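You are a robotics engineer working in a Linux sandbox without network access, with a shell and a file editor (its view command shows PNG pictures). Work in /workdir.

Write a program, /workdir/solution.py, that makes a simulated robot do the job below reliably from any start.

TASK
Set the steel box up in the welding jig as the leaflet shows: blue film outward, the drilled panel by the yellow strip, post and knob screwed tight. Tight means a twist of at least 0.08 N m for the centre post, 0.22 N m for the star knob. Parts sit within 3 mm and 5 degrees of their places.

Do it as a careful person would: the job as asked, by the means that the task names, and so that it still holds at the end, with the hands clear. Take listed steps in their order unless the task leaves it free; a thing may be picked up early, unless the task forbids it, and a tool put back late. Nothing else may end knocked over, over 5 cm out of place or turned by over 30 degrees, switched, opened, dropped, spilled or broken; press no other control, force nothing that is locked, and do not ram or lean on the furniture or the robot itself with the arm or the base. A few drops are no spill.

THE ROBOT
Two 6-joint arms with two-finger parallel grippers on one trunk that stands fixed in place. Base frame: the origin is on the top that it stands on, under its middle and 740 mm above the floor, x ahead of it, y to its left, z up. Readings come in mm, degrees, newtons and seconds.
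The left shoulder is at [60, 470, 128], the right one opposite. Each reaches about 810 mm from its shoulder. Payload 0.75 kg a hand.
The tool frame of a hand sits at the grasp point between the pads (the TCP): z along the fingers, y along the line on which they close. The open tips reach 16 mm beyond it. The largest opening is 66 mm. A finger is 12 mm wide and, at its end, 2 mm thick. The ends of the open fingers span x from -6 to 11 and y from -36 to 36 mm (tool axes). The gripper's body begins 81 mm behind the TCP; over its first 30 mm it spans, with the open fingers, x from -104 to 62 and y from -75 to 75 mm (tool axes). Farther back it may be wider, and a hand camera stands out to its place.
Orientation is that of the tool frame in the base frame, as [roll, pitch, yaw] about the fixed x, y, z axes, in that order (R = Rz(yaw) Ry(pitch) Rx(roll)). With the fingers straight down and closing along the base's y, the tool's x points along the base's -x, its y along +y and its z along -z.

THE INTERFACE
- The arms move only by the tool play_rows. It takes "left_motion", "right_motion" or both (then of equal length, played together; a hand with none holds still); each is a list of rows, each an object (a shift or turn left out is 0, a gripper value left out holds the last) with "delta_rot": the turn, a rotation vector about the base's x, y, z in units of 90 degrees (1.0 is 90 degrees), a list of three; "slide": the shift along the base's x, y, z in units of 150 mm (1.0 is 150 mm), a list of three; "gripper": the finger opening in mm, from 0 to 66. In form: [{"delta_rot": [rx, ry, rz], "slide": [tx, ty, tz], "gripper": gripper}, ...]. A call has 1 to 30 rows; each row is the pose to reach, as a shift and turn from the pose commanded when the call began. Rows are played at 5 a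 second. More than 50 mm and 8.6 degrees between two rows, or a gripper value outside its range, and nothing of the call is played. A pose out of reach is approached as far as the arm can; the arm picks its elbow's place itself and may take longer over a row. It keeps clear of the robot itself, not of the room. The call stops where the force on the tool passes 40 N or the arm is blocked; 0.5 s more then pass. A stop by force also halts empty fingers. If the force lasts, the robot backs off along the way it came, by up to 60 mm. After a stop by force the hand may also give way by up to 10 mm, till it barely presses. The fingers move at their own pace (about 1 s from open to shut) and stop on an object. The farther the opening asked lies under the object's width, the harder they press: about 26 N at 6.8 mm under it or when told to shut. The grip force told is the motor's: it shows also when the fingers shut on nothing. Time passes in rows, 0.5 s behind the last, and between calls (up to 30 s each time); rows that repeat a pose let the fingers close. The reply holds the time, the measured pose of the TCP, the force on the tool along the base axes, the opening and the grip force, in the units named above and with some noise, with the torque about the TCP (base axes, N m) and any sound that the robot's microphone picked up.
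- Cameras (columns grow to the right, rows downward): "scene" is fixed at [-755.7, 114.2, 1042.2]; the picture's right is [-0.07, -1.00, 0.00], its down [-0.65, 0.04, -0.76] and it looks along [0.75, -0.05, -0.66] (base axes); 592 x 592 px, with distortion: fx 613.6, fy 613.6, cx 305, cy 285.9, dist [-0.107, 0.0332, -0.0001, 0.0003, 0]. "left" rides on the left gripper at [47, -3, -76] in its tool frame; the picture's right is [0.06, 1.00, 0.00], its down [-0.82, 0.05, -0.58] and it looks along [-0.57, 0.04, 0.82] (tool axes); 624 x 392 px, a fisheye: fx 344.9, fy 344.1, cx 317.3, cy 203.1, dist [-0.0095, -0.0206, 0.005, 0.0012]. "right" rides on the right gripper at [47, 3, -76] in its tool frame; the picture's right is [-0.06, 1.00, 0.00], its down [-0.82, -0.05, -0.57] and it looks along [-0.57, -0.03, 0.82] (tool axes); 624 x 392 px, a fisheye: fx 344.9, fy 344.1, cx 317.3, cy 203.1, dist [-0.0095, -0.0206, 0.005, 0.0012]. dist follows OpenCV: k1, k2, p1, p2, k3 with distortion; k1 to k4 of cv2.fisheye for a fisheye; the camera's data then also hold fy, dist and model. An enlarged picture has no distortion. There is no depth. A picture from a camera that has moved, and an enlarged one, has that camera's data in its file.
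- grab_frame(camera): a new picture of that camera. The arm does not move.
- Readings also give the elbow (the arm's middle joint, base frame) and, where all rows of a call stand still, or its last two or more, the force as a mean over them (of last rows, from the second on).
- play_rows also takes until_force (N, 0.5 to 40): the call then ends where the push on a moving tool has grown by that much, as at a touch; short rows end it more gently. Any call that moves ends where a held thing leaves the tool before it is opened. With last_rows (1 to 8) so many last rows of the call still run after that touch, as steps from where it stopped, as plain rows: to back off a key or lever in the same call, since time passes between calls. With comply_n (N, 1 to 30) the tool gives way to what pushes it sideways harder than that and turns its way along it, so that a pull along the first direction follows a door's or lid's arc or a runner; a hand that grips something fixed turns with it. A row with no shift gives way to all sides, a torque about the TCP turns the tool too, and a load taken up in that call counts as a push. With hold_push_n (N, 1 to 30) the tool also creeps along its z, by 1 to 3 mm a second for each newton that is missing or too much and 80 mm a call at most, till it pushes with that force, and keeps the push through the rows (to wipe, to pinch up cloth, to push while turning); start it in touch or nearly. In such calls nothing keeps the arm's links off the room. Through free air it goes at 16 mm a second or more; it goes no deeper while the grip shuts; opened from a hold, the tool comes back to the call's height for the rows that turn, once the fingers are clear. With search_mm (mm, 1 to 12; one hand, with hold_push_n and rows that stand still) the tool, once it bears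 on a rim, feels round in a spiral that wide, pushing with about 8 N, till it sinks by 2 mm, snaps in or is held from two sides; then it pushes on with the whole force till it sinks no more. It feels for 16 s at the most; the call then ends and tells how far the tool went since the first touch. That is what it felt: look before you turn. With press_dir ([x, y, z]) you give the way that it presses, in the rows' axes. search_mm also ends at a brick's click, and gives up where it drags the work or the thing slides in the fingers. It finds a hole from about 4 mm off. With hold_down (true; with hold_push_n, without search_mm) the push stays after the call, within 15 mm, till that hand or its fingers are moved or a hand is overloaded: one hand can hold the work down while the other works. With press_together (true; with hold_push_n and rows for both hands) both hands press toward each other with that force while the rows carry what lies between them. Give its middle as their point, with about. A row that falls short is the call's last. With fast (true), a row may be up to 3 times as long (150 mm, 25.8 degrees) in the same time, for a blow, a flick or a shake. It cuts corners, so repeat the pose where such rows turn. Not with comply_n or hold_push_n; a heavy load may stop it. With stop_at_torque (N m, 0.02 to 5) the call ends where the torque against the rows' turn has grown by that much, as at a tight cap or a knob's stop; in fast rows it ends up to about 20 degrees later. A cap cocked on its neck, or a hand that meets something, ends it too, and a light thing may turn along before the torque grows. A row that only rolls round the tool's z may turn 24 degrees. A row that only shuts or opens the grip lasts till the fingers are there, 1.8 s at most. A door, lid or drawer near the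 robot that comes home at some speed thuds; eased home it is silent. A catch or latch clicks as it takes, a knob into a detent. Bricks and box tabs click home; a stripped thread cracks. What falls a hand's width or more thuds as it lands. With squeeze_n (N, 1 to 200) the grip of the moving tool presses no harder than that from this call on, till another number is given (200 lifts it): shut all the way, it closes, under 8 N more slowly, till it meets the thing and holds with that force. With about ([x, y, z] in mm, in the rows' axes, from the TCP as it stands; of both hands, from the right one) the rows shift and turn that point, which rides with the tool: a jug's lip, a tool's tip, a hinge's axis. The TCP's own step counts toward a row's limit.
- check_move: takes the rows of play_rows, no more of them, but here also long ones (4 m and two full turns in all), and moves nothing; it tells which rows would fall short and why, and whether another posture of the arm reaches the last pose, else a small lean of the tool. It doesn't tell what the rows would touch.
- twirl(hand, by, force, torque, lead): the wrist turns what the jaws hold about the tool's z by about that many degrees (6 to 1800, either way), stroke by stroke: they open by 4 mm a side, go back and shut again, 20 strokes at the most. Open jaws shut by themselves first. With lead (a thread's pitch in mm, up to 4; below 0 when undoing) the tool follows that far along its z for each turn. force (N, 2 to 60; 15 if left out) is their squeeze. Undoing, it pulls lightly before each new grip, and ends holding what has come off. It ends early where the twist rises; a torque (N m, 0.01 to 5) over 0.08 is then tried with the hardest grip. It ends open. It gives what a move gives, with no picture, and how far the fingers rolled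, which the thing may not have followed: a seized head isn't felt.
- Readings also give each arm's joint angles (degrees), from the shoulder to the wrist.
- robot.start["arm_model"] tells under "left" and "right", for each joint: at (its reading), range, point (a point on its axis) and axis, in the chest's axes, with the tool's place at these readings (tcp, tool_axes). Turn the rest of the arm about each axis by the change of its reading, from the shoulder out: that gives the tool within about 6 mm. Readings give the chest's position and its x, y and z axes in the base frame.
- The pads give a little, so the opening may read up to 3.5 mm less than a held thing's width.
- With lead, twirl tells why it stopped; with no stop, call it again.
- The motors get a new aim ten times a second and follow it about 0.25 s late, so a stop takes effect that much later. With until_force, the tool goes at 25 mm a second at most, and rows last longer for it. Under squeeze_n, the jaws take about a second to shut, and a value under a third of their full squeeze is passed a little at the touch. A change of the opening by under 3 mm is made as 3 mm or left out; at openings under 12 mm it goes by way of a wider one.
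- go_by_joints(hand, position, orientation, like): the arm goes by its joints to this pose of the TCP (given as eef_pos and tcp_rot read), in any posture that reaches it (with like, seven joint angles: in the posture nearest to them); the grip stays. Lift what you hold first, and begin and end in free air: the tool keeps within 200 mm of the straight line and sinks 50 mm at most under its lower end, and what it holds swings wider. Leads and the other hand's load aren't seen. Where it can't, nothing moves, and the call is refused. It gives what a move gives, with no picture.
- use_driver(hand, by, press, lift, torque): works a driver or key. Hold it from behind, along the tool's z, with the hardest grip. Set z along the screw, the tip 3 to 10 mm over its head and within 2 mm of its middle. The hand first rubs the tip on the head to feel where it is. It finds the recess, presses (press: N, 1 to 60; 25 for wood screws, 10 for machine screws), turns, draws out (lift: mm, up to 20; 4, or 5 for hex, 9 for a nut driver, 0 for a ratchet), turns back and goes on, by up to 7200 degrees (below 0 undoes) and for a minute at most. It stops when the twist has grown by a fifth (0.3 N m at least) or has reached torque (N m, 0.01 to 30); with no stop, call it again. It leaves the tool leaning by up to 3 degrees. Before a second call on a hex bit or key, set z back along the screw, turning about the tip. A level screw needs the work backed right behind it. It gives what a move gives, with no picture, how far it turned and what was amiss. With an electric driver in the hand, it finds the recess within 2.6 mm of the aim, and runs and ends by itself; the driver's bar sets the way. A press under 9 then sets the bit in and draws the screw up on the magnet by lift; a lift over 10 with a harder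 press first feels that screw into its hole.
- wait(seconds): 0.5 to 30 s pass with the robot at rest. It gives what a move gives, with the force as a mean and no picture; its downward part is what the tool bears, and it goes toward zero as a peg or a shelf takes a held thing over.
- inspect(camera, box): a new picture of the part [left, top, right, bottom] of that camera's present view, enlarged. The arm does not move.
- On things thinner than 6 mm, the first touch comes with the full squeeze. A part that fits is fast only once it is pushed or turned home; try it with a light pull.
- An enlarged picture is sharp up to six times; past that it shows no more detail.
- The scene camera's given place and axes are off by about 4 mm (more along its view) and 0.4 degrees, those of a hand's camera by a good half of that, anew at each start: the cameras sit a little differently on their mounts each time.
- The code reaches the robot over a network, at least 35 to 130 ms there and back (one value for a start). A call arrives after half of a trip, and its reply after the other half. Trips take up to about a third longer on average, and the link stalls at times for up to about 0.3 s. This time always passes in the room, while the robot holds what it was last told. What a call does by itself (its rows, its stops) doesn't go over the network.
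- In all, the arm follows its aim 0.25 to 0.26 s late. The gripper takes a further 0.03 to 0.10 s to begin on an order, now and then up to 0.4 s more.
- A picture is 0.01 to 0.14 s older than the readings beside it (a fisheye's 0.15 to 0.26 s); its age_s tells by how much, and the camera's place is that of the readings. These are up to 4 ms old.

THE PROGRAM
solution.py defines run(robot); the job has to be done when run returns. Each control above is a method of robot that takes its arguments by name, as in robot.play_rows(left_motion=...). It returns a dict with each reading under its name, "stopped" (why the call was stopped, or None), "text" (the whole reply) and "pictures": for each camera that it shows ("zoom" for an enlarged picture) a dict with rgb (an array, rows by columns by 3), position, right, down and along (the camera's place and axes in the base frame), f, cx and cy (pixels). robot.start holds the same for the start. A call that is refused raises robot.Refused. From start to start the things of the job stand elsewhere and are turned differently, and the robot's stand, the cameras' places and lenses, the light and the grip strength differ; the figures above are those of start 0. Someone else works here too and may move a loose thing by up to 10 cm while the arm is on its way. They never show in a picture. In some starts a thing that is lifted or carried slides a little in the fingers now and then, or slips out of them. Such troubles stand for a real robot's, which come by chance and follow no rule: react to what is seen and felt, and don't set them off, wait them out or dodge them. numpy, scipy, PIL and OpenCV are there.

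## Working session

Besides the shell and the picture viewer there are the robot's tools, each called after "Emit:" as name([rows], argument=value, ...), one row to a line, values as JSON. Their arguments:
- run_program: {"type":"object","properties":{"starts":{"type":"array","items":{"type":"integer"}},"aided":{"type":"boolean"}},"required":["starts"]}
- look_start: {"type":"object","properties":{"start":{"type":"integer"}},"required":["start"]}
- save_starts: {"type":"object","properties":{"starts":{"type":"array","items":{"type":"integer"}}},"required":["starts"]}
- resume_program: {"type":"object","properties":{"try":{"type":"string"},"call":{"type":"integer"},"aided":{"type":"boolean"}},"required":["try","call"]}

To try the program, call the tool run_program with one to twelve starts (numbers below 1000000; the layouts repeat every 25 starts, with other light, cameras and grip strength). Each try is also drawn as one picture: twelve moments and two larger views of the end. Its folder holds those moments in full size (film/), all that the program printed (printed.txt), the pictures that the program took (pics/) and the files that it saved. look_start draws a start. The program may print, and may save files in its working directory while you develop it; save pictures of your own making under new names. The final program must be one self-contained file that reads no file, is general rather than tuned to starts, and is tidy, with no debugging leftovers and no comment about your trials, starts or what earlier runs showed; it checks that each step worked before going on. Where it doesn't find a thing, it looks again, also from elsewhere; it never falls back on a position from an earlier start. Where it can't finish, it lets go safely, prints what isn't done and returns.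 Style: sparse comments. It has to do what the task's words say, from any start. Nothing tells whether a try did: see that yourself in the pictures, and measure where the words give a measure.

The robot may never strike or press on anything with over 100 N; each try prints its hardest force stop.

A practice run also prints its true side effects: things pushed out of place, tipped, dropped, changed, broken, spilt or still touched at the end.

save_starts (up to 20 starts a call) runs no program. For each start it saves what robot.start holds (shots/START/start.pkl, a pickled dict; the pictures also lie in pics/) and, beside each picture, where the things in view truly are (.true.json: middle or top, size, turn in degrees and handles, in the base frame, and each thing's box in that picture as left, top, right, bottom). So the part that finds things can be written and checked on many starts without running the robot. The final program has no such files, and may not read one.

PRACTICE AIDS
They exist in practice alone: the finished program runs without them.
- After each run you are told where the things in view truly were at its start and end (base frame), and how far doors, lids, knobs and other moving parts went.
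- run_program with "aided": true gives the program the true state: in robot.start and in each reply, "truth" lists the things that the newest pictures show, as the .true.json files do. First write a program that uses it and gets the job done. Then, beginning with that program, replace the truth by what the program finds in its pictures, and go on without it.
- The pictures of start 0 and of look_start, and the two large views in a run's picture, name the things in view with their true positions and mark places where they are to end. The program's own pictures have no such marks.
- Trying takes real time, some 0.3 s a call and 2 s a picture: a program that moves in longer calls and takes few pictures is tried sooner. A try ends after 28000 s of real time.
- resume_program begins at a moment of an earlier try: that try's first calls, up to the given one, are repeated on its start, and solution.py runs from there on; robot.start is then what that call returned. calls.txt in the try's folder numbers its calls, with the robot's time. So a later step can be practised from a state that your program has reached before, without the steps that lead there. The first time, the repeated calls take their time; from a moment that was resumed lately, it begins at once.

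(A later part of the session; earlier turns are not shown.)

```bash
cd /workdir && cat src/e_fit.py src/f_calib.py src/g_arm.py
```

```text
def sample(image, uv):
    flat = uv.reshape(-1, 2).astype(np.float32)
    pad = -len(flat) % 1024
    grid = np.vstack([flat, np.zeros((pad, 2), np.float32)]).reshape(-1, 1024, 2)
    out = cv2.remap(image, grid, None, cv2.INTER_LINEAR, borderMode=cv2.BORDER_REPLICATE)
    return out.reshape((-1,) + image.shape[2:])[:len(flat)].reshape(uv.shape[:-1] + image.shape[2:])


def screened(P, eye, others, grow):
    hidden = np.zeros(len(P), bool)
    for shape, T in others:
        hidden |= shape.hides(apply(inv(T), P), apply(inv(T), eye), grow)
    return hidden


class Group:
    """Shapes that keep their poses to one another."""

    round = False

    def __init__(self, members):
        self.members = members

    def seen_from(self, eye):
        points, directions = [], []
        for k, (shape, T) in enumerate(self.members):
            P, D = shape.seen_from(apply(inv(T), eye))
            P = apply(T, P)
            keep = ~screened(P, eye, self.members[:k] + self.members[k + 1:], 0.5)
            points.append(P[keep])
            directions.append(D[keep] @ T[:3, :3].T)
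        return np.vstack(points), np.vstack(directions)


def outline(view, shape, T, others=()):
    """Edge points of a shape that the picture can show: model points, pixels and their normals."""
    eye = view.T[:3, 3]
    P, D = shape.seen_from(apply(inv(T), eye))
    W = apply(T, P)
    uv = view.project(W)
    along = view.project(apply(T, P + 0.2 * D)) - uv
    keep = view.inside(uv, 3) & ((W - eye) @ view.T[:3, 2] > 5)
    keep &= np.linalg.norm(along, axis=1) > 0.04 * view.f[0] / np.linalg.norm(W - eye, axis=1)
    keep[keep] = view.past_fingers(W[keep], uv[keep])
    keep[keep] = ~screened(W[keep], eye, [*others, *view.screens], 1.2)
    along = unit(along[keep])
    return P[keep], uv[keep], np.stack([-along[:, 1], along[:, 0]], 1)


def edge_offsets(view, uv, normals, reach):
    """Up to three edges across each point: offsets in pixels and strengths."""
    t = np.arange(-reach - 1.5, reach + 1.51, 0.5)
    along = np.stack([normals[:, 1], -normals[:, 0]], 1)
    grid = uv[:, None] + t[None, :, None] * normals[:, None]
    profile = sum(sample(view.lab, grid + k * along[:, None]) for k in (-1.2, 0, 1.2)) / 3
    g = np.linalg.norm(profile[:, 4:] - profile[:, :-4], axis=2) / 2
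    a, b, c = g[:, :-2], g[:, 1:-1], g[:, 2:]
    peak = np.where((b > a) & (b >= c) & (b > 0.3 * g.max(1, keepdims=True)), b, 0)
    where = t[3:-3] + 0.25 * (a - c) / np.minimum(a - 2 * b + c, -1e-6)
    best = np.argsort(-peak, 1)[:, :3]
    return np.take_along_axis(where, best, 1), np.take_along_axis(peak, best, 1)


def nudged(T, x):
    return T @ pose(x[:3], rot(x[3:]))


def deviation(T, ref):
    D = inv(ref) @ T
    return np.concatenate([D[:3, 3], rotvec(D[:3, :3])])


class Fit:
    def __init__(self, T, share=0.0, count=0, info=None):
        self.T, self.share, self.count = T, share, count
        self.info = np.zeros((6, 6)) if info is None else info
        self.score = count * (2 - 1 / share) if share else -1e6


def refine(views, shape, T, sigma, reaches=(6, 3, 2), others=(), frame=None, prior=None):
    """Fit a shape's edges to pictures; sigma is how far it may stray, in mm and degrees of a frame on it."""
    prior = T if prior is None else prior
    F = np.eye(4) if frame is None else inv(prior) @ frame
    A = np.kron(np.eye(2), F[:3, :3].T)
    A[:3, 3:] = F[:3, :3].T @ np.radians(np.cross(np.eye(3), F[:3, 3])).T
    stiff = A.T @ np.diag(1 / np.square(np.array(sigma, float))) @ A
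    stiff[5, 5] += 1e4 * shape.round
    fit = Fit(T)
    for reach in reaches:
        found = []
        for view in views:
            P, uv, normals = outline(view, shape, T, others)
            if len(P):
                found.append((view, P, uv, normals) + edge_offsets(view, uv, normals, reach))
        if sum(len(f[1]) for f in found) < 8:
            return Fit(T)
        for width in (1.0, 0.7, 0.5, 0.4):
            width = max(1.1, width * reach)
            info, pull, good, total = np.zeros((6, 6)), np.zeros(6), 0, 0
            for view, P, uv, normals, offsets, strength in found:
                now = view.project(apply(T, P))
                slope = np.stack([((view.project(apply(T, P + 0.05 * e)) - now) * normals).sum(1) / 0.05
                                  for e in np.eye(3)], 1)
                J = np.hstack([slope, np.cross(P, slope) * np.pi / 180])
                miss = offsets - ((now - uv) * normals).sum(1)[:, None]
                trust = np.clip((strength - view.grain) / (3 * view.grain), 0, 1)
                weight = trust * np.maximum(1 - (miss / (1.5 * width)) ** 2, 0) ** 2
                pick = np.arange(len(P)), weight.argmax(1)
                w, miss = weight[pick], miss[pick]
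                info += J.T @ (J * w[:, None])
                pull += J.T @ (w * miss)
                near = max(1.1, 0.3 * view.f[0] / norm(T[:3, 3] - view.T[:3, 3]))
                good += int(((w > 0.1) & (np.abs(miss) < near)).sum())
                total += len(P)
            T = nudged(T, np.linalg.solve(info + stiff, pull - stiff @ deviation(T, prior)))
            fit = Fit(T, good / total, good, info)
    return fit


def edge_scores(view, uv, normals, blur):
    """How well the picture's edges run along the given ones; the last but one axis is averaged."""
    t = sample(view.tensor(blur), uv)
    nx, ny = normals[..., 0], normals[..., 1]
    return (t[..., 0] * (nx * nx - ny * ny) + t[..., 1] * 2 * nx * ny).mean(-1)


def best_shift(view, shape, T, reach, others=(), blur=1.5):
    """The shift in the picture at which the shape's edges match best: (score, from, to)."""
    _, uv, normals = outline(view, shape, T, others)
    if len(uv) < 8:
        return -1.0, view.c, view.c
    thin = slice(None, None, 1 + len(uv) // 250)
    steps = np.arange(-reach, reach + 0.1, blur)
    shifts = np.stack(np.meshgrid(steps, steps), -1).reshape(-1, 2)
    scores = edge_scores(view, uv[thin] + shifts[:, None], normals[thin], blur)
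    k = int(scores.argmax())
    return float(scores[k]), uv.mean(0), uv.mean(0) + shifts[k]


def search(view, shape, T, reach, yaws=(0,), others=(), about=None):
    """For each turn about the vertical, the best level shift within reach: (score, pose), best first."""
    scale = view.f[0] / norm(T[:3, 3] - view.T[:3, 3])
    blur = min((1.2, 1.8, 2.7, 4, 6), key=lambda b: abs(b - reach * scale / 14))
    steps = np.arange(-reach, reach + 0.01, blur / scale)
    shifts = np.stack(np.meshgrid(steps, steps), -1).reshape(-1, 2)
    found = []
    for yaw in yaws:
        U = turned(T, rz(yaw), about)
        P, uv, normals = outline(view, shape, U, others)
        if len(P) >= 12:
            thin = slice(None, None, 1 + len(P) // 200)
            W = apply(U, P[thin])
            slope = np.stack([view.project(W + e) - uv[thin] for e in (X, Y)])
            scores = edge_scores(view, uv[thin] + np.tensordot(shifts, slope, 1), normals[thin], blur)
            k = int(scores.argmax())
            found.append((float(scores[k]), shifted(U, vec(*shifts[k], 0))))
    return sorted(found, key=lambda f: -f[0])


def swing(view, T, start, end):
    """The pose turned about the camera, so that one pixel goes to another."""
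    a, b = view.rays(np.array([start, end])) @ view.T[:3, :3].T
    return turned(T, between(a, b), view.T[:3, 3])


def best(fits):
    return max(fits, key=lambda f: f.score, default=Fit(np.eye(4)))


class Calibration:
    """How the true hand departs from the pose that the motors read, learned from sights of the jig."""

    SAG = vec(0, 0, 0.03, 0, 0, 0)
    # Each joint's tilt (6 x 3), its sag (6), the tool's shift (3), the camera's tilt (3), the jig's x, y and yaw.
    SPREAD = vec(.3, .4, .3, .2, .4, .2, .2, .5, .2, .3, .3, 3.5, .3, 3.5, .3, .3, .3, 3.5,
                 .01, .03, .05, .35, .35, .01, 1.3, 1, 1.5, .25, .25, .25, 30, 30, 6)
    FLOOR = np.diag(vec(.15, .15, .2, .06, .06, .05) ** 2)

    def __init__(self, shoulder):
        self.shoulder = shoulder
        self.x = np.zeros(len(self.SPREAD))
        self.mount = np.zeros(3)
        self.origin = np.eye(4)
        self.sights = []

    def torques(self, q, load):
        points, axes, T = chain(q, self.shoulder)
        masses = ((1, 0.8, points[1] + 0.65 * (points[2] - points[1])),
                  (2, 0.75, points[2] + 0.63 * (points[3] - points[2])),
                  (5, 0.7, apply(T, (-13, 0, -118))), (5, load, apply(T, (0, 0, 20))))
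        total = np.zeros(6)
        for last, kg, p in masses:
            d = p - points[:last + 1]
            total[:last + 1] += 0.00981 * kg * (d[:, 0] * axes[:last + 1, 1] - d[:, 1] * axes[:last + 1, 0])
        return total

    def frames(self, q, torques):
        R, p, joints = np.eye(3), self.shoulder, []
        for j, a in enumerate(q + (self.SAG + self.x[18:24]) * torques):
            R = R @ rot(self.x[3 * j:3 * j + 3])
            joints.append((p, R))
            R = R @ rot(AXES[j] * a)
            p = p + R[:, 2] * LINKS[j]
        return joints, pose(p + R @ self.x[24:27], R)

    def tool(self, q, load):
        return self.frames(q, self.torques(q, load))[1]

    def joints(self, T, load):
        """The readings at which the true tool has this pose."""
        read = T
        for _ in range(3):
            q = backward(read, self.shoulder, clamp=True)
            read = forward(q, self.shoulder) @ inv(self.tool(q, load)) @ T
        return backward(read, self.shoulder)

    def camera(self, given):
        """The camera's pose in the tool's frame."""
        return turned(shifted(given, self.mount), rot(self.x[27:30]), Z * TIPS)

    def jig(self):
        return turned(shifted(self.origin, vec(*self.x[30:32], 0)), rz(self.x[32]))

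    def learn(self, q, load, view, fit):
        weight = np.linalg.inv(2 * np.linalg.inv(fit.info + 1e-4 * np.eye(6)) + self.FLOOR)
        self.sights.append((q, self.torques(q, load), view.given, inv(view.T) @ fit.T, weight))
        for _ in range(3):
            info, pull = np.diag(self.SPREAD ** -2), -self.x * self.SPREAD ** -2
            for sight in self.sights:
                miss, J = self.linearise(*sight[:4])
                weight = sight[4]
                if len(self.sights) > 8:
                    weight = weight / (1 + miss @ weight @ miss / 40)
                info += J.T @ weight @ J
                pull -= J.T @ weight @ miss
            self.x += np.linalg.solve(info, pull)

    def linearise(self, q, torques, given, seen):
        joints, tool = self.frames(q, torques)
        T, jig = tool @ self.camera(given) @ seen, self.jig()

        def spin(p, axes):
            return np.hstack([np.radians(np.cross(axes, T[:3, 3] - p)), axes])

        def slide(axes):
            return np.hstack([axes, 0 * axes])

        rows = [spin(p, R.T) for p, R in joints]
        rows += [spin(p, (R @ axis)[None]) * t for (p, R), axis, t in zip(joints, AXES, torques)]
        rows += [slide(tool[:3, :3].T), spin(apply(tool, Z * TIPS), tool[:3, :3].T),
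                 -slide(np.eye(3)[:2]), -spin(jig[:3, 3], Z[None])]
        return deviation(T, jig), np.kron(np.eye(2), jig[:3, :3].T) @ np.vstack(rows).T


class Trouble(Exception):
    """A step did not work."""


class Arm:
    """One arm, steered in joint space with its droop and friction taken into account."""

    DROOP = vec(0, 0.165, 0.16, 0.85, 0.55, 0)
    BAND = vec(0.22, 0.15, 0.3, 0.06, 0.06, 0)
    SCATTER = vec(0.14, 0.16, 0.2, 0.1, 0.1, 0.1)
    LEEWAY = vec(0.15, 1, 1, 1.5, 1.5, 0.6)

    def __init__(self, robot, side):
        self.robot, self.side = robot, side
        self.shoulder = vec(*robot.start["arm_model"][side]["point"][0][:2], 0) + vec(*robot.start["chest position"])
        self.model = Calibration(self.shoulder)
        self.load, self.lens = 0.0, None
        self.note(robot.start)
        self.guess_aim()

    def note(self, reply):
        self.reply = reply
        said = {k[len(self.side) + 1:]: v for k, v in reply.items() if k.startswith(self.side + "_")}
        self.read = pose(said["eef_pos"], Rotation.from_euler("xyz", said["tcp_rot"], degrees=True).as_matrix())
        self.angles, self.opening = said["joint angles"], said["opening"]
        self.twist = -float(self.read[:3, 2] @ said["moment"])
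        self.q = backward(self.read, self.shoulder, clamp=True)

    def guess_aim(self):
        """Estimate the commanded pose, after a call that moved it by itself."""
        self.bias, self.way, self.goal = np.zeros(6), np.zeros(6), self.q
        self.aim, self.sure = self.command(self.q, 0), False

    def fix_aim(self):
        """In free air, give the robot a commanded pose that is known exactly."""
        if not self.sure:
            self.guess_aim()
            try:
                self.note(self.robot.go_by_joints(
                    hand=self.side, position=self.aim[:3, 3].tolist(), like=self.angles,
                    orientation=Rotation.from_matrix(self.aim[:3, :3]).as_euler("xyz", degrees=True).tolist()))
                self.sure = not self.reply["stopped"]
            except self.robot.Refused:
                pass

    @property
    def T(self):
        return self.model.tool(self.q, self.load)

    def joints(self, T):
        q = self.model.joints(T, self.load)
        if slack(q) < -1.5:
            raise Trouble("a pose is out of reach")
        return q

    def command(self, q, way):
        band = self.BAND + vec(0, 0.06, 0, 0, 0, 0) * abs(self.model.torques(q, self.load))
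        return forward(q - self.DROOP * self.model.torques(q, 4 * self.load) - self.bias + way * band, self.shoulder)

    def rows(self, aims):
        rows, last = [], 0 * Z
        for T in aims:
            turn = rotvec(T[:3, :3] @ self.aim[:3, :3].T)
            last = min(turn, turn - 360 * unit(turn), key=lambda r: norm(r - last))
            rows.append({"slide": ((T[:3, 3] - self.aim[:3, 3]) / 150).tolist(), "delta_rot": (last / 90).tolist()})
        return rows

    def send(self, aims, grip=None, **options):
        """Play commanded poses; False if the robot stopped them."""
        steps, last = [], self.aim
        for T in aims:
            far, turn = gap(T, last)
            n = max(1, math.ceil(far / 49), math.ceil(turn / 8.5))
            steps += [blend(last, T, (i + 1) / n) for i in range(n)]
            last = T
        for i in range(0, len(steps), 30):
            rows = self.rows(steps[i:i + 30])
            if grip is not None:
                for row in rows:
                    row["gripper"] = float(np.clip(grip, 0, 66))
            self.note(self.robot.play_rows(**{self.side + "_motion": rows}, **options))
            self.aim = steps[i + len(rows) - 1]
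            if self.reply["stopped"] or "out of reach" in self.reply["text"]:
                self.guess_aim()
                return False
        return True

    def allows(self, corners):
        """Whether the robot would go through these postures without meeting itself."""
        n = 28 // len(corners)
        path = [q for a, b in zip([self.q] + corners, corners) for q in np.linspace(a, b, n + 1)[1:]]
        rows = self.rows([self.command(q, 0) for q in path])
        try:
            text = self.robot.check_move(**{self.side + "_motion": rows})["text"]
            if "fall short" in text: say('CHECK', text[:300], *corners)  #dev
            return "fall short" not in text
        except self.robot.Refused:
            return True

    def follow(self, path, grip=None, learn=0.0, exact=False, rest=1, **options):
        """Go through these readings, one a row; a share of what is missed corrects the later commands."""
        aims, last, start = [], self.goal, self.goal
        for q in path:
            self.way = np.where(np.abs(q - last) > 0.02, np.sign(q - last), self.way)
            aims.append(self.command(q, self.way))
            last = q
        # The robot passes over very small changes of the command; a slight roll makes it take them up.
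        aims += [aims[-1] @ pose(R=rz(1.2))] * exact + aims[-1:] * rest
        self.goal = last
        if not self.send(aims, grip, **options):
            return False
        moved = (np.abs(last - start) > 0.02) | (np.arange(6) > 2)
        self.bias = np.clip(self.bias + learn * moved * (self.q - last), -self.LEEWAY, self.LEEWAY)
        return gap(self.read, forward(last, self.shoulder))[0] < 30

    def miss(self, T, point):
        now = self.T
        return np.concatenate([apply(T, point) - apply(now, point), rotvec(T[:3, :3] @ now[:3, :3].T)])

    def nudge(self, T, point, within, rows=1, free=True):
        """A small step toward a pose that stirs as few joints as will do, since each that moves adds scatter."""
        joints, now = self.model.frames(self.q, np.zeros(6))
        axes = np.array([R @ axis for (_, R), axis in zip(joints, AXES)])
        J = np.hstack([np.radians(np.cross(axes, apply(now, point) - [p for p, _ in joints])), axes]).T
        J, miss = J / vec(*within)[:, None], self.miss(T, point) / within
        options = []
        for k in range(56, 64):
            stirred = k >> np.arange(6) & 1
            used = J * stirred
            step = np.linalg.solve(used.T @ used + 0.2 * np.eye(6), used.T @ miss)
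            options.append((norm(miss - J @ step) ** 2 + norm(used * self.SCATTER) ** 2, k, step, stirred))
        step, stirred = min(options)[2:]
        self.way = np.sign(step)
        self.goal = np.where(stirred, self.q, np.clip(self.goal, self.q - 0.1, self.q + 0.1))
        path = [self.goal + step * (i + 1) / rows for i in range(rows)]
        return self.follow(path, learn=0.5 * free, exact=rows == 1)

    def creep(self, T, point, within):
        """A short stroke toward a pose; how far the point fell behind, as it does when it meets something."""
        start = apply(self.T, point)
        if not self.nudge(T, point, within, rows=2, free=False):
            raise Trouble("the arm was stopped")
        meant = apply(self.model.tool(self.goal, self.load), point)
        return (meant - apply(self.T, point)) @ unit(meant - start)

    def settle(self, T, point=0 * Z, within=(0.4, 0.4, 1.2, 0.8, 0.8, 0.6), tries=7):
        """Bring a point of the tool to its place within so many mm and degrees."""
        for k in range(tries):
            miss = np.abs(self.miss(T, point) / within)
            if max(norm(miss[:2]), miss.max()) < 1 + 0.1 * k:
                break
            far, turn = gap(self.T, T)
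            if not (self.line(T) if far > 7 or turn > 1.5 else self.nudge(T, point, within)):
                raise Trouble("the arm was stopped")

    def line(self, T, step=12.0, **options):
        start = self.T
        far, turn = gap(start, T)
        n = max(1, math.ceil(far / step), math.ceil(turn / 6))
        self.goal = self.q
        return self.follow([self.joints(blend(start, T, (i + 1) / n)) for i in range(n)], **options)

    def sweep(self, corners, grip=None, pace=1.0):
        """Go from corner to corner in joint space, easing in and out."""
        path, last = [], self.q
        for q in corners:
            poses = [forward(last + (q - last) * s, self.shoulder) for s in np.linspace(0, 1, 7)]
            rows = 6 * max(max(far / 44, turn / 8) for far, turn in map(gap, poses, poses[1:])) / pace
            if rows > 0.05:
                speed = np.concatenate([[0.4], np.ones(max(0, math.ceil(rows - 0.8))), [0.4]])
                path += [last + (q - last) * s for s in np.cumsum(speed) / speed.sum()]
            last = q
        self.goal, self.bias = self.q, self.bias * 0.7
        if not self.follow(path or [last], grip, rest=2):
            raise Trouble("the arm was stopped on its way")

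    def grip(self, opening, squeeze=200):
        self.send([self.aim] * 3, opening, squeeze_n=squeeze)
        return self.opening

    def roll(self, to, **options):
        """Turn the last joint alone; False if the robot stopped it."""
        turn = to - self.q[5]
        n = math.ceil(abs(turn) / 8.4)
        self.goal = vec(*self.goal[:5], to)
        return self.send([self.aim @ pose(R=rz(turn * min(1, (i + 1) / n))) for i in range(n + 1)], **options)

    def mean_twist(self, count=3):
        """The torque with which the hand turns what it holds clockwise."""
        twists = []
        for _ in range(count):
            self.note(self.robot.wait(seconds=0.5))
            twists.append(self.twist)
        return float(np.mean(twists))

    def look(self, centre=None, radius=0.0):
        """A picture from the hand, enlarged round a ball if one is given."""
        if centre is None:
            view = View(self.robot.grab_frame(camera=self.side)["pictures"][self.side])
        else:
            wide = self.lens
            p = apply(inv(self.T @ self.model.camera(wide.given)), centre)
            half = float(np.clip(wide.f[0] * radius / norm(p), 52, 190))
            c = np.clip(wide.pixels(p), half, vec(wide.w, wide.h) - half - 1)
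            box = [int(v) for v in (*(c - half), *(c + half))]
            view = View(self.robot.inspect(camera=self.side, box=box)["pictures"]["zoom"])
        view.given = inv(self.read) @ view.T
        if self.lens:
            view.given[:3, 3] = self.lens.given[:3, 3]
        view.q, view.tool = self.q, self.T
        view.T = view.tool @ self.model.camera(view.given)
        view.mask_fingers(view.tool, self.opening + 1.2 * (self.load > 0))
        if centre is None:
            self.lens = view
        return view
```

```bash
cd /workdir && cat src/h_find.py src/i_world.py
```

```text
COLOURS = {
    "yellow": lambda l, r, b: (l > 0.35) & (r < 0.03) & (b < -0.42),
    "red": lambda l, r, b: r > 0.5,
    "ochre": lambda l, r, b: (l > -0.5) & (l < 0.6) & (r > 0.01) & (r < 0.3) & (b < -0.32),
    "tan": lambda l, r, b: (l > 0.15) & (r > -0.04) & (r < 0.15) & (b < -0.08) & (b > -0.32),
    "blue": lambda l, r, b: (r < -0.25) & (b > 0.26),
    "white": lambda l, r, b: (l > 0.42) & (r < -0.07) & (b > 0.03),
    "black": lambda l, r, b: (l < 0.2) & (r < -0.06) & (r > -0.25) & (b > 0.05),
    "grey": lambda l, r, b: (r < -0.07) & (r > -0.22) & (b > 0.07),
}
LEVEL = (20, 20, 2, 0.3, 0.3, 10)
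LOOSE = (10, 10, 10, 3, 3, 3)


def blobs(view, colour, level, least, others=()):
    """Patches of a colour that cover at least so many mm2, as their points on a level; largest first."""
    eye = view.T[:3, 3]
    mask = COLOURS[colour](*view.tint) & view.free
    P = view.on_plane(np.argwhere(mask)[:, ::-1], level)
    mask[mask] = (np.abs(P).max(1) < 900) & ~screened(P, eye, others, 3)
    _, labels, stats, _ = cv2.connectedComponentsWithStats(mask.astype(np.uint8))
    found = []
    for k in np.flatnonzero(stats[1:, 4] >= 12) + 1:
        P = view.on_plane(np.argwhere(labels == k)[:, ::-1], level)
        area = float((np.linalg.norm(eye - P, axis=1) ** 3).sum() / (eye[2] - level) / view.f[0] ** 2)
        if area > least:
            found.append((area, P))
    return sorted(found, key=lambda f: -f[0])


def long_axis(P):
    return np.linalg.eigh(np.cov(P[:, :2].T))[1][:, 1]


def find_jig(view, jig):
    """The jig in a picture from afar, by its yellow strip."""
    tries = []
    for _, P in blobs(view, "yellow", FEET + PLATE, 300)[:3]:
        for flip in (0, 180):
            R = rz(heading(long_axis(P)) + flip)
            for along in (-60, 0, 60):
                T = pose(P.mean(0) + R @ vec(along, 96, -PLATE), R)
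                tries += search(view, jig, T, 35, (-4, -2, 0, 2, 4))[:1]
    tries.sort(key=lambda t: -t[0])
    return best(refine([view], jig, T, (20, 20, 6, 0.4, 0.4, 5), (4, 3, 2)) for _, T in tries[:4])


def find_fingertips(view, opening):
    """How far the fingertips lie from where the camera's given place puts them."""
    tips = make_fingertips(opening)
    view.free[:] = True
    fits = []
    for depth in (-6, -2, 2, 6):
        T = view.tool @ pose(Z * depth)
        _, start, end = best_shift(view, tips, T, view.f[0] / 10, blur=2.7)
        T = pose(swing(view, T, start, end)[:3, 3], T[:3, :3])
        fits.append(refine([view], tips, T, (5, 5, 5, 0.01, 0.01, 0.01), (6, 4, 3, 2)))
    return best(fits)


def find_leaflet(views, leaflet, centre):
    """The leaflet's stand, as a white slope above the table that faces the work."""
    x, s = (a.ravel() for a in np.meshgrid(np.linspace(-200, 200, 9), (0.04, 0.3, 0.6, 0.95)))
    face = np.stack([x, 150 * s - 97, 260 * s + 2], 1)
    beside = np.vstack([face[:9] * (1, 1, 0) - Y * 15, face[[0, 8, 9, 17]] * (1.15, 1, 1)])
    maps = []
    for view in views:
        l, r, b = view.tint
        white = np.where(view.free, ((l > 0.3) & (r < -0.05) & (b > 0.02)) - 0.5, 0).astype(np.float32)
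        white[[0, -1]] = white[:, [0, -1]] = 0
        maps.append(cv2.GaussianBlur(white, (0, 0), 2))

    def scores(tries):
        c, s = np.cos(np.radians(tries[:, 2:])), np.sin(np.radians(tries[:, 2:]))
        x, y, z = np.vstack([face, beside]).T
        P = np.stack([tries[:, :1] + c * x - s * y, tries[:, 1:2] + s * x + c * y, 0 * c + z], -1)
        white = sum(sample(m, view.project(P)) for m, view in zip(maps, views))
        return white[:, :len(face)].mean(1) - white[:, len(face):].mean(1) + 0.5 * white[:, :9].mean(1)

    tries = np.array([(*(centre + rz(a) @ X * r)[:2], a - 90 + turn) for r in range(220, 520, 20)
                      for a in range(-180, 180, 4) for turn in range(-30, 31, 10)])
    for size in (12, 6, 3):
        top = tries[np.argsort(-scores(tries))[:6]]
        steps = np.stack(np.meshgrid(*[np.arange(-2, 3)] * 3), -1).reshape(-1, 3) * (size, size, size / 4)
        tries = (top[:, None] + steps).reshape(-1, 3)
    x, y, yaw = tries[scores(tries).argmax()]
    return refine(views, leaflet, pose((x, y, 0), rz(yaw)), (10, 10, 1, 0.2, 0.2, 3), (6, 4, 3))


def shown(view, thing, T, others):
    """The pixels of a thing's skin that nothing else hides, and their share of the whole."""
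    P = apply(T, thing.skin)
    uv = view.project(P)
    keep = view.inside(uv, 2) & ((P - view.T[:3, 3]) @ view.T[:3, 2] > 5)
    uv = uv[keep].round().astype(int)
    uv = uv[view.free[uv[:, 1], uv[:, 0]] & ~screened(P[keep], view.T[:3, 3], others, -1)]
    return uv, len(uv) / len(P)


def coloured(view, thing, T, others):
    """How much of a thing's place in the picture has its colour."""
    centre = apply(T, thing.middle)
    uv, _ = shown(view, thing, pose(centre, 0.85 * np.eye(3)) @ pose(-centre) @ T, others)
    return float(COLOURS[thing.colour](*view.tint[:, uv[:, 1], uv[:, 0]]).mean()) if len(uv) else 0.0


def polish(view, thing, T, others, loose=False):
    """Fit a thing that lies as supposed or, if loose, may also be propped up."""
    sigma = (8, 8, 5, 9, 9, 9) if loose else (8, 8, 1.5, 0.4, 0.4, 9)
    scale = view.f[0] / norm(T[:3, 3] - view.T[:3, 3])
    reaches = (12, 8, 5, 3, 2) if scale > 2.5 else (6, 4, 3, 2) if scale > 1.2 else (3, 3, 2)
    return refine([view], thing.shape, T, sigma, reaches, others, pose(apply(T, thing.middle)))


def fit_at(view, thing, spot, reach, levels, others):
    """The best fit of a thing that lies in any of its ways near the line of sight to a spot."""
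    eye = view.T[:3, 3]
    fits = []
    for R, period in thing.rests:
        tries = []
        for level in levels:
            height = apply(thing.lying(R, spot, level), thing.middle)[2]
            centre = eye + (spot - eye) * (height - eye[2]) / (spot[2] - eye[2])
            yaws = np.arange(0, period, min(12, 280 / thing.radius))
            tries += search(view, thing.shape, thing.lying(R, centre, level), reach, yaws, others, centre)[:2]
        fits += [polish(view, thing, T, others) for _, T in tries]
        if best(fits).share > 0.88 and len(fits) <= 2 * len(levels) and thing.radius > 30:
            break
    fit = best(fits)
    if 0.3 < fit.share < 0.88:
        for start in sorted(fits, key=lambda f: -f.score)[:2]:
            centre = apply(start.T, thing.middle)
            for tilt in [0 * Z] + [rz(a) @ X * 330 / thing.radius for a in range(0, 360, 60)]:
                T = shifted(turned(start.T, rot(tilt), centre), unit(eye - centre) * 4)
                propped = polish(view, thing, T, others, True)
                if propped.score > fit.score + 0.15 * fit.count:
                    fits.append(propped)
    return best(fits)


def find_things(views, thing, world, count=1, avoid=()):
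    """Poses of things of one kind, from patches of their colour that nothing known explains."""
    others = world.screens(thing)
    masks = world.screens(thing, world.board)
    size = np.prod(np.sort(np.ptp(thing.skin, axis=0))[1:])
    patches = []
    for view in views:
        for area, P in blobs(view, thing.colour, thing.middle[2], 0.15 * size, masks):
            spot = P.mean(0)
            T = thing.lying(thing.rests[0][0], spot)
            if area < 3.5 * size and norm(spot[:2] - world.arm.shoulder[:2]) < 860:
                whole = shown(view, thing, T, others)[1] * min(1.0, area / size + 0.4)
                patches.append((whole ** 3 / norm(spot - view.T[:3, 3]), view, spot))
    found, tried = [], []
    for _, view, spot in sorted(patches, key=lambda p: -p[0])[:12 * count]:
        taken = list(avoid) + [apply(f.T, thing.middle) for f in found if f.share > 0.8]
        if sum(norm(spot - s) < 25 for s in tried) < 2 and all(norm((spot - s)[:2]) > thing.radius for s in taken):
            tried.append(spot)
            fit = fit_at(view, thing, spot, 0.3 * thing.radius, world.levels(spot, thing), others)
            if fit.share > 0.55 and coloured(view, thing, fit.T, others) > 0.4:
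                found.append(fit)
            if sum(f.share > 0.8 for f in found) == count:
                break
    poses = []
    for fit in sorted(found, key=lambda f: -f.share):
        if all(norm(apply(fit.T, thing.middle) - apply(T, thing.middle)) > thing.radius for T in poses):
            poses.append(fit.T)
    return poses[:count]


def clearest(views, thing, T, others, count):
    """The pictures that show a thing best."""
    ranks = [shown(v, thing, T, others)[1] ** 3 / norm(apply(T, thing.middle) - v.T[:3, 3]) for v in views]
    return [views[k] for k in np.argsort(ranks)[::-1][:count] if ranks[k] > 1e-4]


def find_on_peg(views, post, world):
    others, options = world.screens(post), []
    for side in (-75, 75):
        T = pose(apply(world.board.T, (side, 0, 12)))
        fits = [polish(view, post, U, others) for view in clearest(views, post, T, others, 3)
                for _, U in search(view, post.shape, T, 6, others=others)]
        options += [(np.mean([f.share for f in fits]), best(fits))] if fits else []
    fit = max(options, key=lambda o: o[0], default=(0, best([])))[1]
    return fit.T if fit.share > 0.55 else None


def levelled(T, height=0.0):
    return pose((*T[:2, 3], height), rz(heading(T[:3, 0])))


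def find_rack(views, world):
    """The rack, by the blue panels that stand in it."""
    others = world.screens(world.rack, *world.panels)
    row = make_rack()
    for x in RACK_SLOTS:
        row.boxes.append((vec(x - 1, -50, 10), vec(x + 1, 50, 80)))
        for side in (1, -1):
            for z, face in ((80, Z), (72.5, X * side)):
                row.line((x + side, -42, z), (x + side, 42, z), face)
    patches, fits = [], []
    for view in views:
        found = [P for area, P in blobs(view, "blue", 50, 500, others)
                 if area < 40000 and norm(P.mean(0) - world.arm.shoulder) < 700]
        groups = [np.vstack([Q for Q in found if norm(Q.mean(0) - P.mean(0)) < 170]) for P in found]
        patches += [(view, max(groups, key=len))] if groups else []
    for view, P in sorted(patches, key=lambda p: -len(p[1]))[:3]:
        for _, T in search(view, row, pose(P.mean(0) * (1, 1, 0)), 50, range(0, 180, 4), others)[:2]:
            fits += [refine([view], row, T @ pose(X * step), (8, 8, 0.1, 0.02, 0.02, 4), (4, 3, 2), others)
                     for step in (-46, 0, 46)]
    return levelled(best(fits).T) if best(fits).share > 0.5 else None


def sort_panels(views, panels, world):
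    """Which panel stands in which slot of the rack, and which way its film faces."""
    slots = [world.rack.T @ slot for slot in world.free_slots()]
    scores = np.zeros((len(slots), len(panels), 2))
    for i, slot in enumerate(slots):
        others = world.screens(*panels) + [(world.short[0].shape, T) for T in slots if T is not slot]
        for view in clearest(views, world.plain, slot, others, 5):
            for j, k in np.ndindex(len(panels), 2):
                T = slot @ pose(R=rz(180 * k))
                fit = refine([view], panels[j].shape, T, (2, 2, 1, 0.3, 0.3, 0.5), (3, 2), others)
                facing = unit(view.T[:3, 3] - T[:3, 3]) @ T[:3, 1]
                scores[i, j, k] += max(fit.score, -100) + 600 * facing * (coloured(view, panels[j], T, others) - 0.2)
    for i, j in zip(*linear_sum_assignment(-scores.max(2))):
        if scores[i, j].max() > 100:
            panels[j].T, panels[j].base = slots[i] @ pose(R=rz(180 * scores[i, j].argmax())), world.rack


def loft(sections, step):
    """Points on the skin of a body given as rectangles (z, x0, x1, y0, y1), with its first end."""
    points = []
    for a, b in zip(sections, sections[1:]):
        for z, x0, x1, y0, y1 in np.linspace(a, b, 1 + math.ceil(abs(a[0] - b[0]) / step)):
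            x, y = np.meshgrid(np.linspace(x0, x1, 1 + math.ceil((x1 - x0) / step)),
                               np.linspace(y0, y1, 1 + math.ceil((y1 - y0) / step)))
            skin = np.ones(x.shape, bool)
            skin[1:-1, 1:-1] = not points
            points.append(np.stack([x[skin], y[skin], 0 * x[skin] + z], 1))
    return np.vstack(points)


def with_radius(P, r):
    return np.hstack([P, np.full((len(P), 1), r)])


FINGER = np.vstack([loft([(16, -3, 7.2, 0, 2), (-2, -9, 13, 1.5, 10)], 4.5),
                    loft([(-7, -11, 15, 2, 12.5), (-38, -22, 26, 4, 27), (-66, -20, 22, 5, 27)], 9)])
PALM = np.vstack([loft([(-73, -27, 27, -78, 78), (-105, -30, 30, -78, 78)], 10),
                  loft([(-115, -30, 30, -30, 30), (-170, -35, 35, -35, 35)], 18),
                  loft([(-81, -104, -55, -24, 24), (-135, -104, -55, -24, 24)], 12),
                  loft([(-105, -45, -35, -15, 15), (-135, -45, -35, -15, 15)], 10),
                  loft([(-71, 48, 55, -12, 9), (-83, 39, 63, -12, 9), (-98, 30, 52, -12, 9)], 7)])
NIMBLE = 5.0


def hand_points(opening):
    """Balls that make up the hand; the fingers may come nearer to things than the rest."""
    finger = FINGER + Y * opening / 2
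    return np.vstack([with_radius(np.vstack([finger, finger * (1, -1, 1)]), -NIMBLE), with_radius(PALM, 0)])


class World:
    """What is known to stand on the table."""

    def __init__(self, arm):
        self.arm = arm
        trunk, foot, (x, y) = Shape(), Shape(), arm.shoulder[:2]
        trunk.drums += [(0, 0, 50, 0, 110), (0, 0, 28, 0, 1100)]
        foot.drums += [(x, y, 105, 0, 25), (x, y, 62, 0, 150)]
        self.trunk, self.foot = Thing("trunk", trunk, T=np.eye(4)), Thing("foot", foot, T=np.eye(4))
        self.jig, self.leaflet = Thing("jig", make_jig()), Thing("leaflet", make_leaflet())
        self.rack, self.board = Thing("panel rack", make_rack()), Thing("peg board", make_board(), "tan")
        self.post, self.cover, self.knob = new_post(), new_cover(), new_knob()
        self.ring = new_disc("purge ring", "ochre", 0.1, 21, 10.45, 14)
        self.washer = new_disc("washer", "white", 0.02, 15, 5.85, 10)
        self.blocks = [new_block() for _ in range(4)]
        self.drilled, self.plain = new_panel("drilled panel", 75, True), new_panel("long panel", 75)
        self.short = [new_panel("short panel", 50) for _ in range(2)]
        self.panels = [self.drilled, self.plain] + self.short
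        self.parts = [self.post, self.ring, *self.blocks, *self.panels, self.cover, self.washer, self.knob]
        self.ground = [arm.shoulder[:2]]

    def known(self, *skip):
        things = [self.trunk, self.jig, self.leaflet, self.rack, self.board] + self.parts
        return [t for t in things if t.T is not None and t not in skip]

    def stack(self, base):
        """The jig or the rack, with the parts in it."""
        return [base] + [p for p in self.parts if p.base is base]

    def group(self, base):
        return Group([(t.shape, inv(base.T) @ t.T) for t in self.stack(base)])

    def move(self, base, T):
        D = T @ inv(base.T)
        for thing in self.stack(base):
            thing.T = D @ thing.T

    def lose(self, thing):
        thing.last, thing.T, thing.base = thing.centre, None, None

    def free_slots(self):
        taken = [apply(inv(self.rack.T), p.centre)[0] for p in self.stack(self.rack)[1:]]
        return [pose((x, 0, 10), rz(90)) for x in RACK_SLOTS if all(abs(x - t) > 20 for t in taken)]

    def obstacles(self, *skip):
        return Obstacles(self.known(*skip), self.foot)

    def screens(self, *skip):
        return [(t.shape, t.T) for t in self.known(*skip) + [self.foot]]

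    def levels(self, spot, thing):
        """The heights of what a thing near this spot may lie on."""
        levels = [0.0]
        for base, top in ((self.board, 12.0), (self.jig, FEET + PLATE)):
            if base.T is not None and base is not thing:
                beyond = (np.abs(apply(inv(base.T), spot)) - base.skin.max(0))[:2].max()
                levels = levels * int(beyond > -25) + [top] * int(beyond < 15)
        return levels

    def bare_spots(self, part):
        """Handy places between things that were seen on the table, those with the most room first."""
        table, obstacles = cv2.convexHull(np.float32(self.ground)), self.obstacles(part)
        spots = []
        for distance in range(300, 481, 30):
            for bearing in range(-64, 41, 4):
                spot = self.arm.shoulder * (1, 1, 0) + rz(bearing) @ X * distance
                room = obstacles.distance(vec(*spot[:2], 15, part.radius)[None], table=False, limit=110)
                if room > 15 and cv2.pointPolygonTest(table, (float(spot[0]), float(spot[1])), True) > 0:
                    spots.append((abs(distance - 390) / 5 + max(0, -45 - bearing) - room, spot))
        spots = [spot for _, spot in sorted(spots, key=lambda s: s[0])]
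        return spots[:1] + [spot for spot in spots if norm(spot - spots[0]) > 80][:1]


class Obstacles:
    def __init__(self, things, foot):
        frames, halves, rounds = [], [], []
        for thing in things + [foot]:
            for T, half, is_round in thing.shape.solids:
                frames.append(thing.T @ T)
                halves.append(half)
                rounds.append(is_round)
        frames = np.array(frames)
        self.R, self.centre, self.half, self.round = frames[:, :3, :3], frames[:, :3, 3], np.array(halves), np.array(rounds)
        self.extent = (np.abs(self.R) @ self.half[..., None])[..., 0]
        self.foreign = np.arange(len(frames)) < len(frames) - len(foot.shape.drums)

    def distance(self, balls, table=True, among=True, limit=40.0):
        """The least gap between the balls and anything else, up to a limit."""
        P, r = balls[:, :3], balls[:, 3]
        least = min(limit, float((P[:, 2] - r).min())) if table else limit
        reach = self.extent + limit + r.max()
        near = ((self.centre - reach < P.max(0)) & (self.centre + reach > P.min(0))).all(1) & among
        for k in np.flatnonzero(near):
            close = (np.abs(P - self.centre[k]) < reach[k]).all(1)
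            if close.any():
                Q = np.abs((P[close] - self.centre[k]) @ self.R[k])
                if self.round[k]:
                    Q = np.stack([np.hypot(Q[:, 0], Q[:, 1]), 0 * Q[:, 0], Q[:, 2]], 1)
                Q -= self.half[k]
                d = np.linalg.norm(np.maximum(Q, 0), axis=1) + np.minimum(Q.max(1), 0)
                least = min(least, float((d - r[close]).min()))
        return least

    def around(self, T, balls, **options):
        return self.distance(np.hstack([apply(T, balls[:, :3]), balls[:, 3:]]), **options)

    def around_arm(self, q, shoulder):
        points = chain(q, shoulder)[0]
        links = [with_radius(np.linspace(points[1], points[2], 9)[2:], 42),
                 with_radius(np.linspace(points[2], points[3], 9), 48)]
        return self.distance(np.vstack(links), among=self.foreign)


def raised(T, height, shoulder):
    """The pose at least so high, drawn in where the arm is too short for it."""
    T = shifted(T, Z * max(0.0, height - T[2, 3]))
    w = T[:3, 3] - HAND * T[:3, 2] - shoulder
    room = math.sqrt(max(585 ** 2 - w[2] ** 2, 0))
    return shifted(T, -unit(w * (1, 1, 0)) * max(0.0, norm(w[:2]) - room))


def route(arm, obstacles, start, end, balls, margin=14.0):
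    """Corners in joint space of a free way between two postures, or None. It also keeps over any low stray thing."""
    def clearance(q):
        T = arm.model.tool(q, arm.load)
        return vec(obstacles.around(T, balls), obstacles.around_arm(q, arm.shoulder), apply(T, balls[:, :3])[:, 2].min() - 28)

    def passable(a, b):
        n = math.ceil(max(np.abs(b - a) * (0.55, 0.55, 0.45, 0.25, 0.25, 0.15)))
        first, last = clearance(a) - 1, clearance(b) - 1
        return all((clearance(a + (b - a) * s) >= np.minimum(margin, np.minimum(first + 4 * n * s, last + 4 * n * (1 - s)))).all()
                   for s in np.random.default_rng(0).permutation(np.linspace(0, 1, n + 2)[1:-1]))

    def over(q, height):
        return backward(raised(forward(q, arm.shoulder), height, arm.shoulder), arm.shoulder)

    def hub(q, height):
        middle = backward(pose(arm.shoulder * (1, 1, 0) + (320, 0, height), downward(0)), arm.shoulder)
        return vec(q[0], *middle[1:5], q[5])

    ways = [[]]
    for height in (110, 140, 175, 215, 260, 330):
        a, b = over(start, height), over(end, height)
        ways += [[b], [a], [a, b]]
    for height in (215, 260, 330):
        a, b = over(start, height), over(end, height)
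        ways += [[a, hub(start, height), b], [a, hub(end, height), b], [a, hub(start, height), hub(end, height), b],
                 [hub(start, height), hub(end, height)]]
    for way in ways:
        if all(slack(q) > min(1, slack(start), slack(end)) - 0.5 for q in way):
            corners = [start] + [q for q in way if min(norm(q - start), norm(q - end)) > 0.01] + [end]
            if all(clearance(q).min() >= margin for q in corners[1:-1]) and all(map(passable, corners, corners[1:])):
                return corners[1:]
    return None
```

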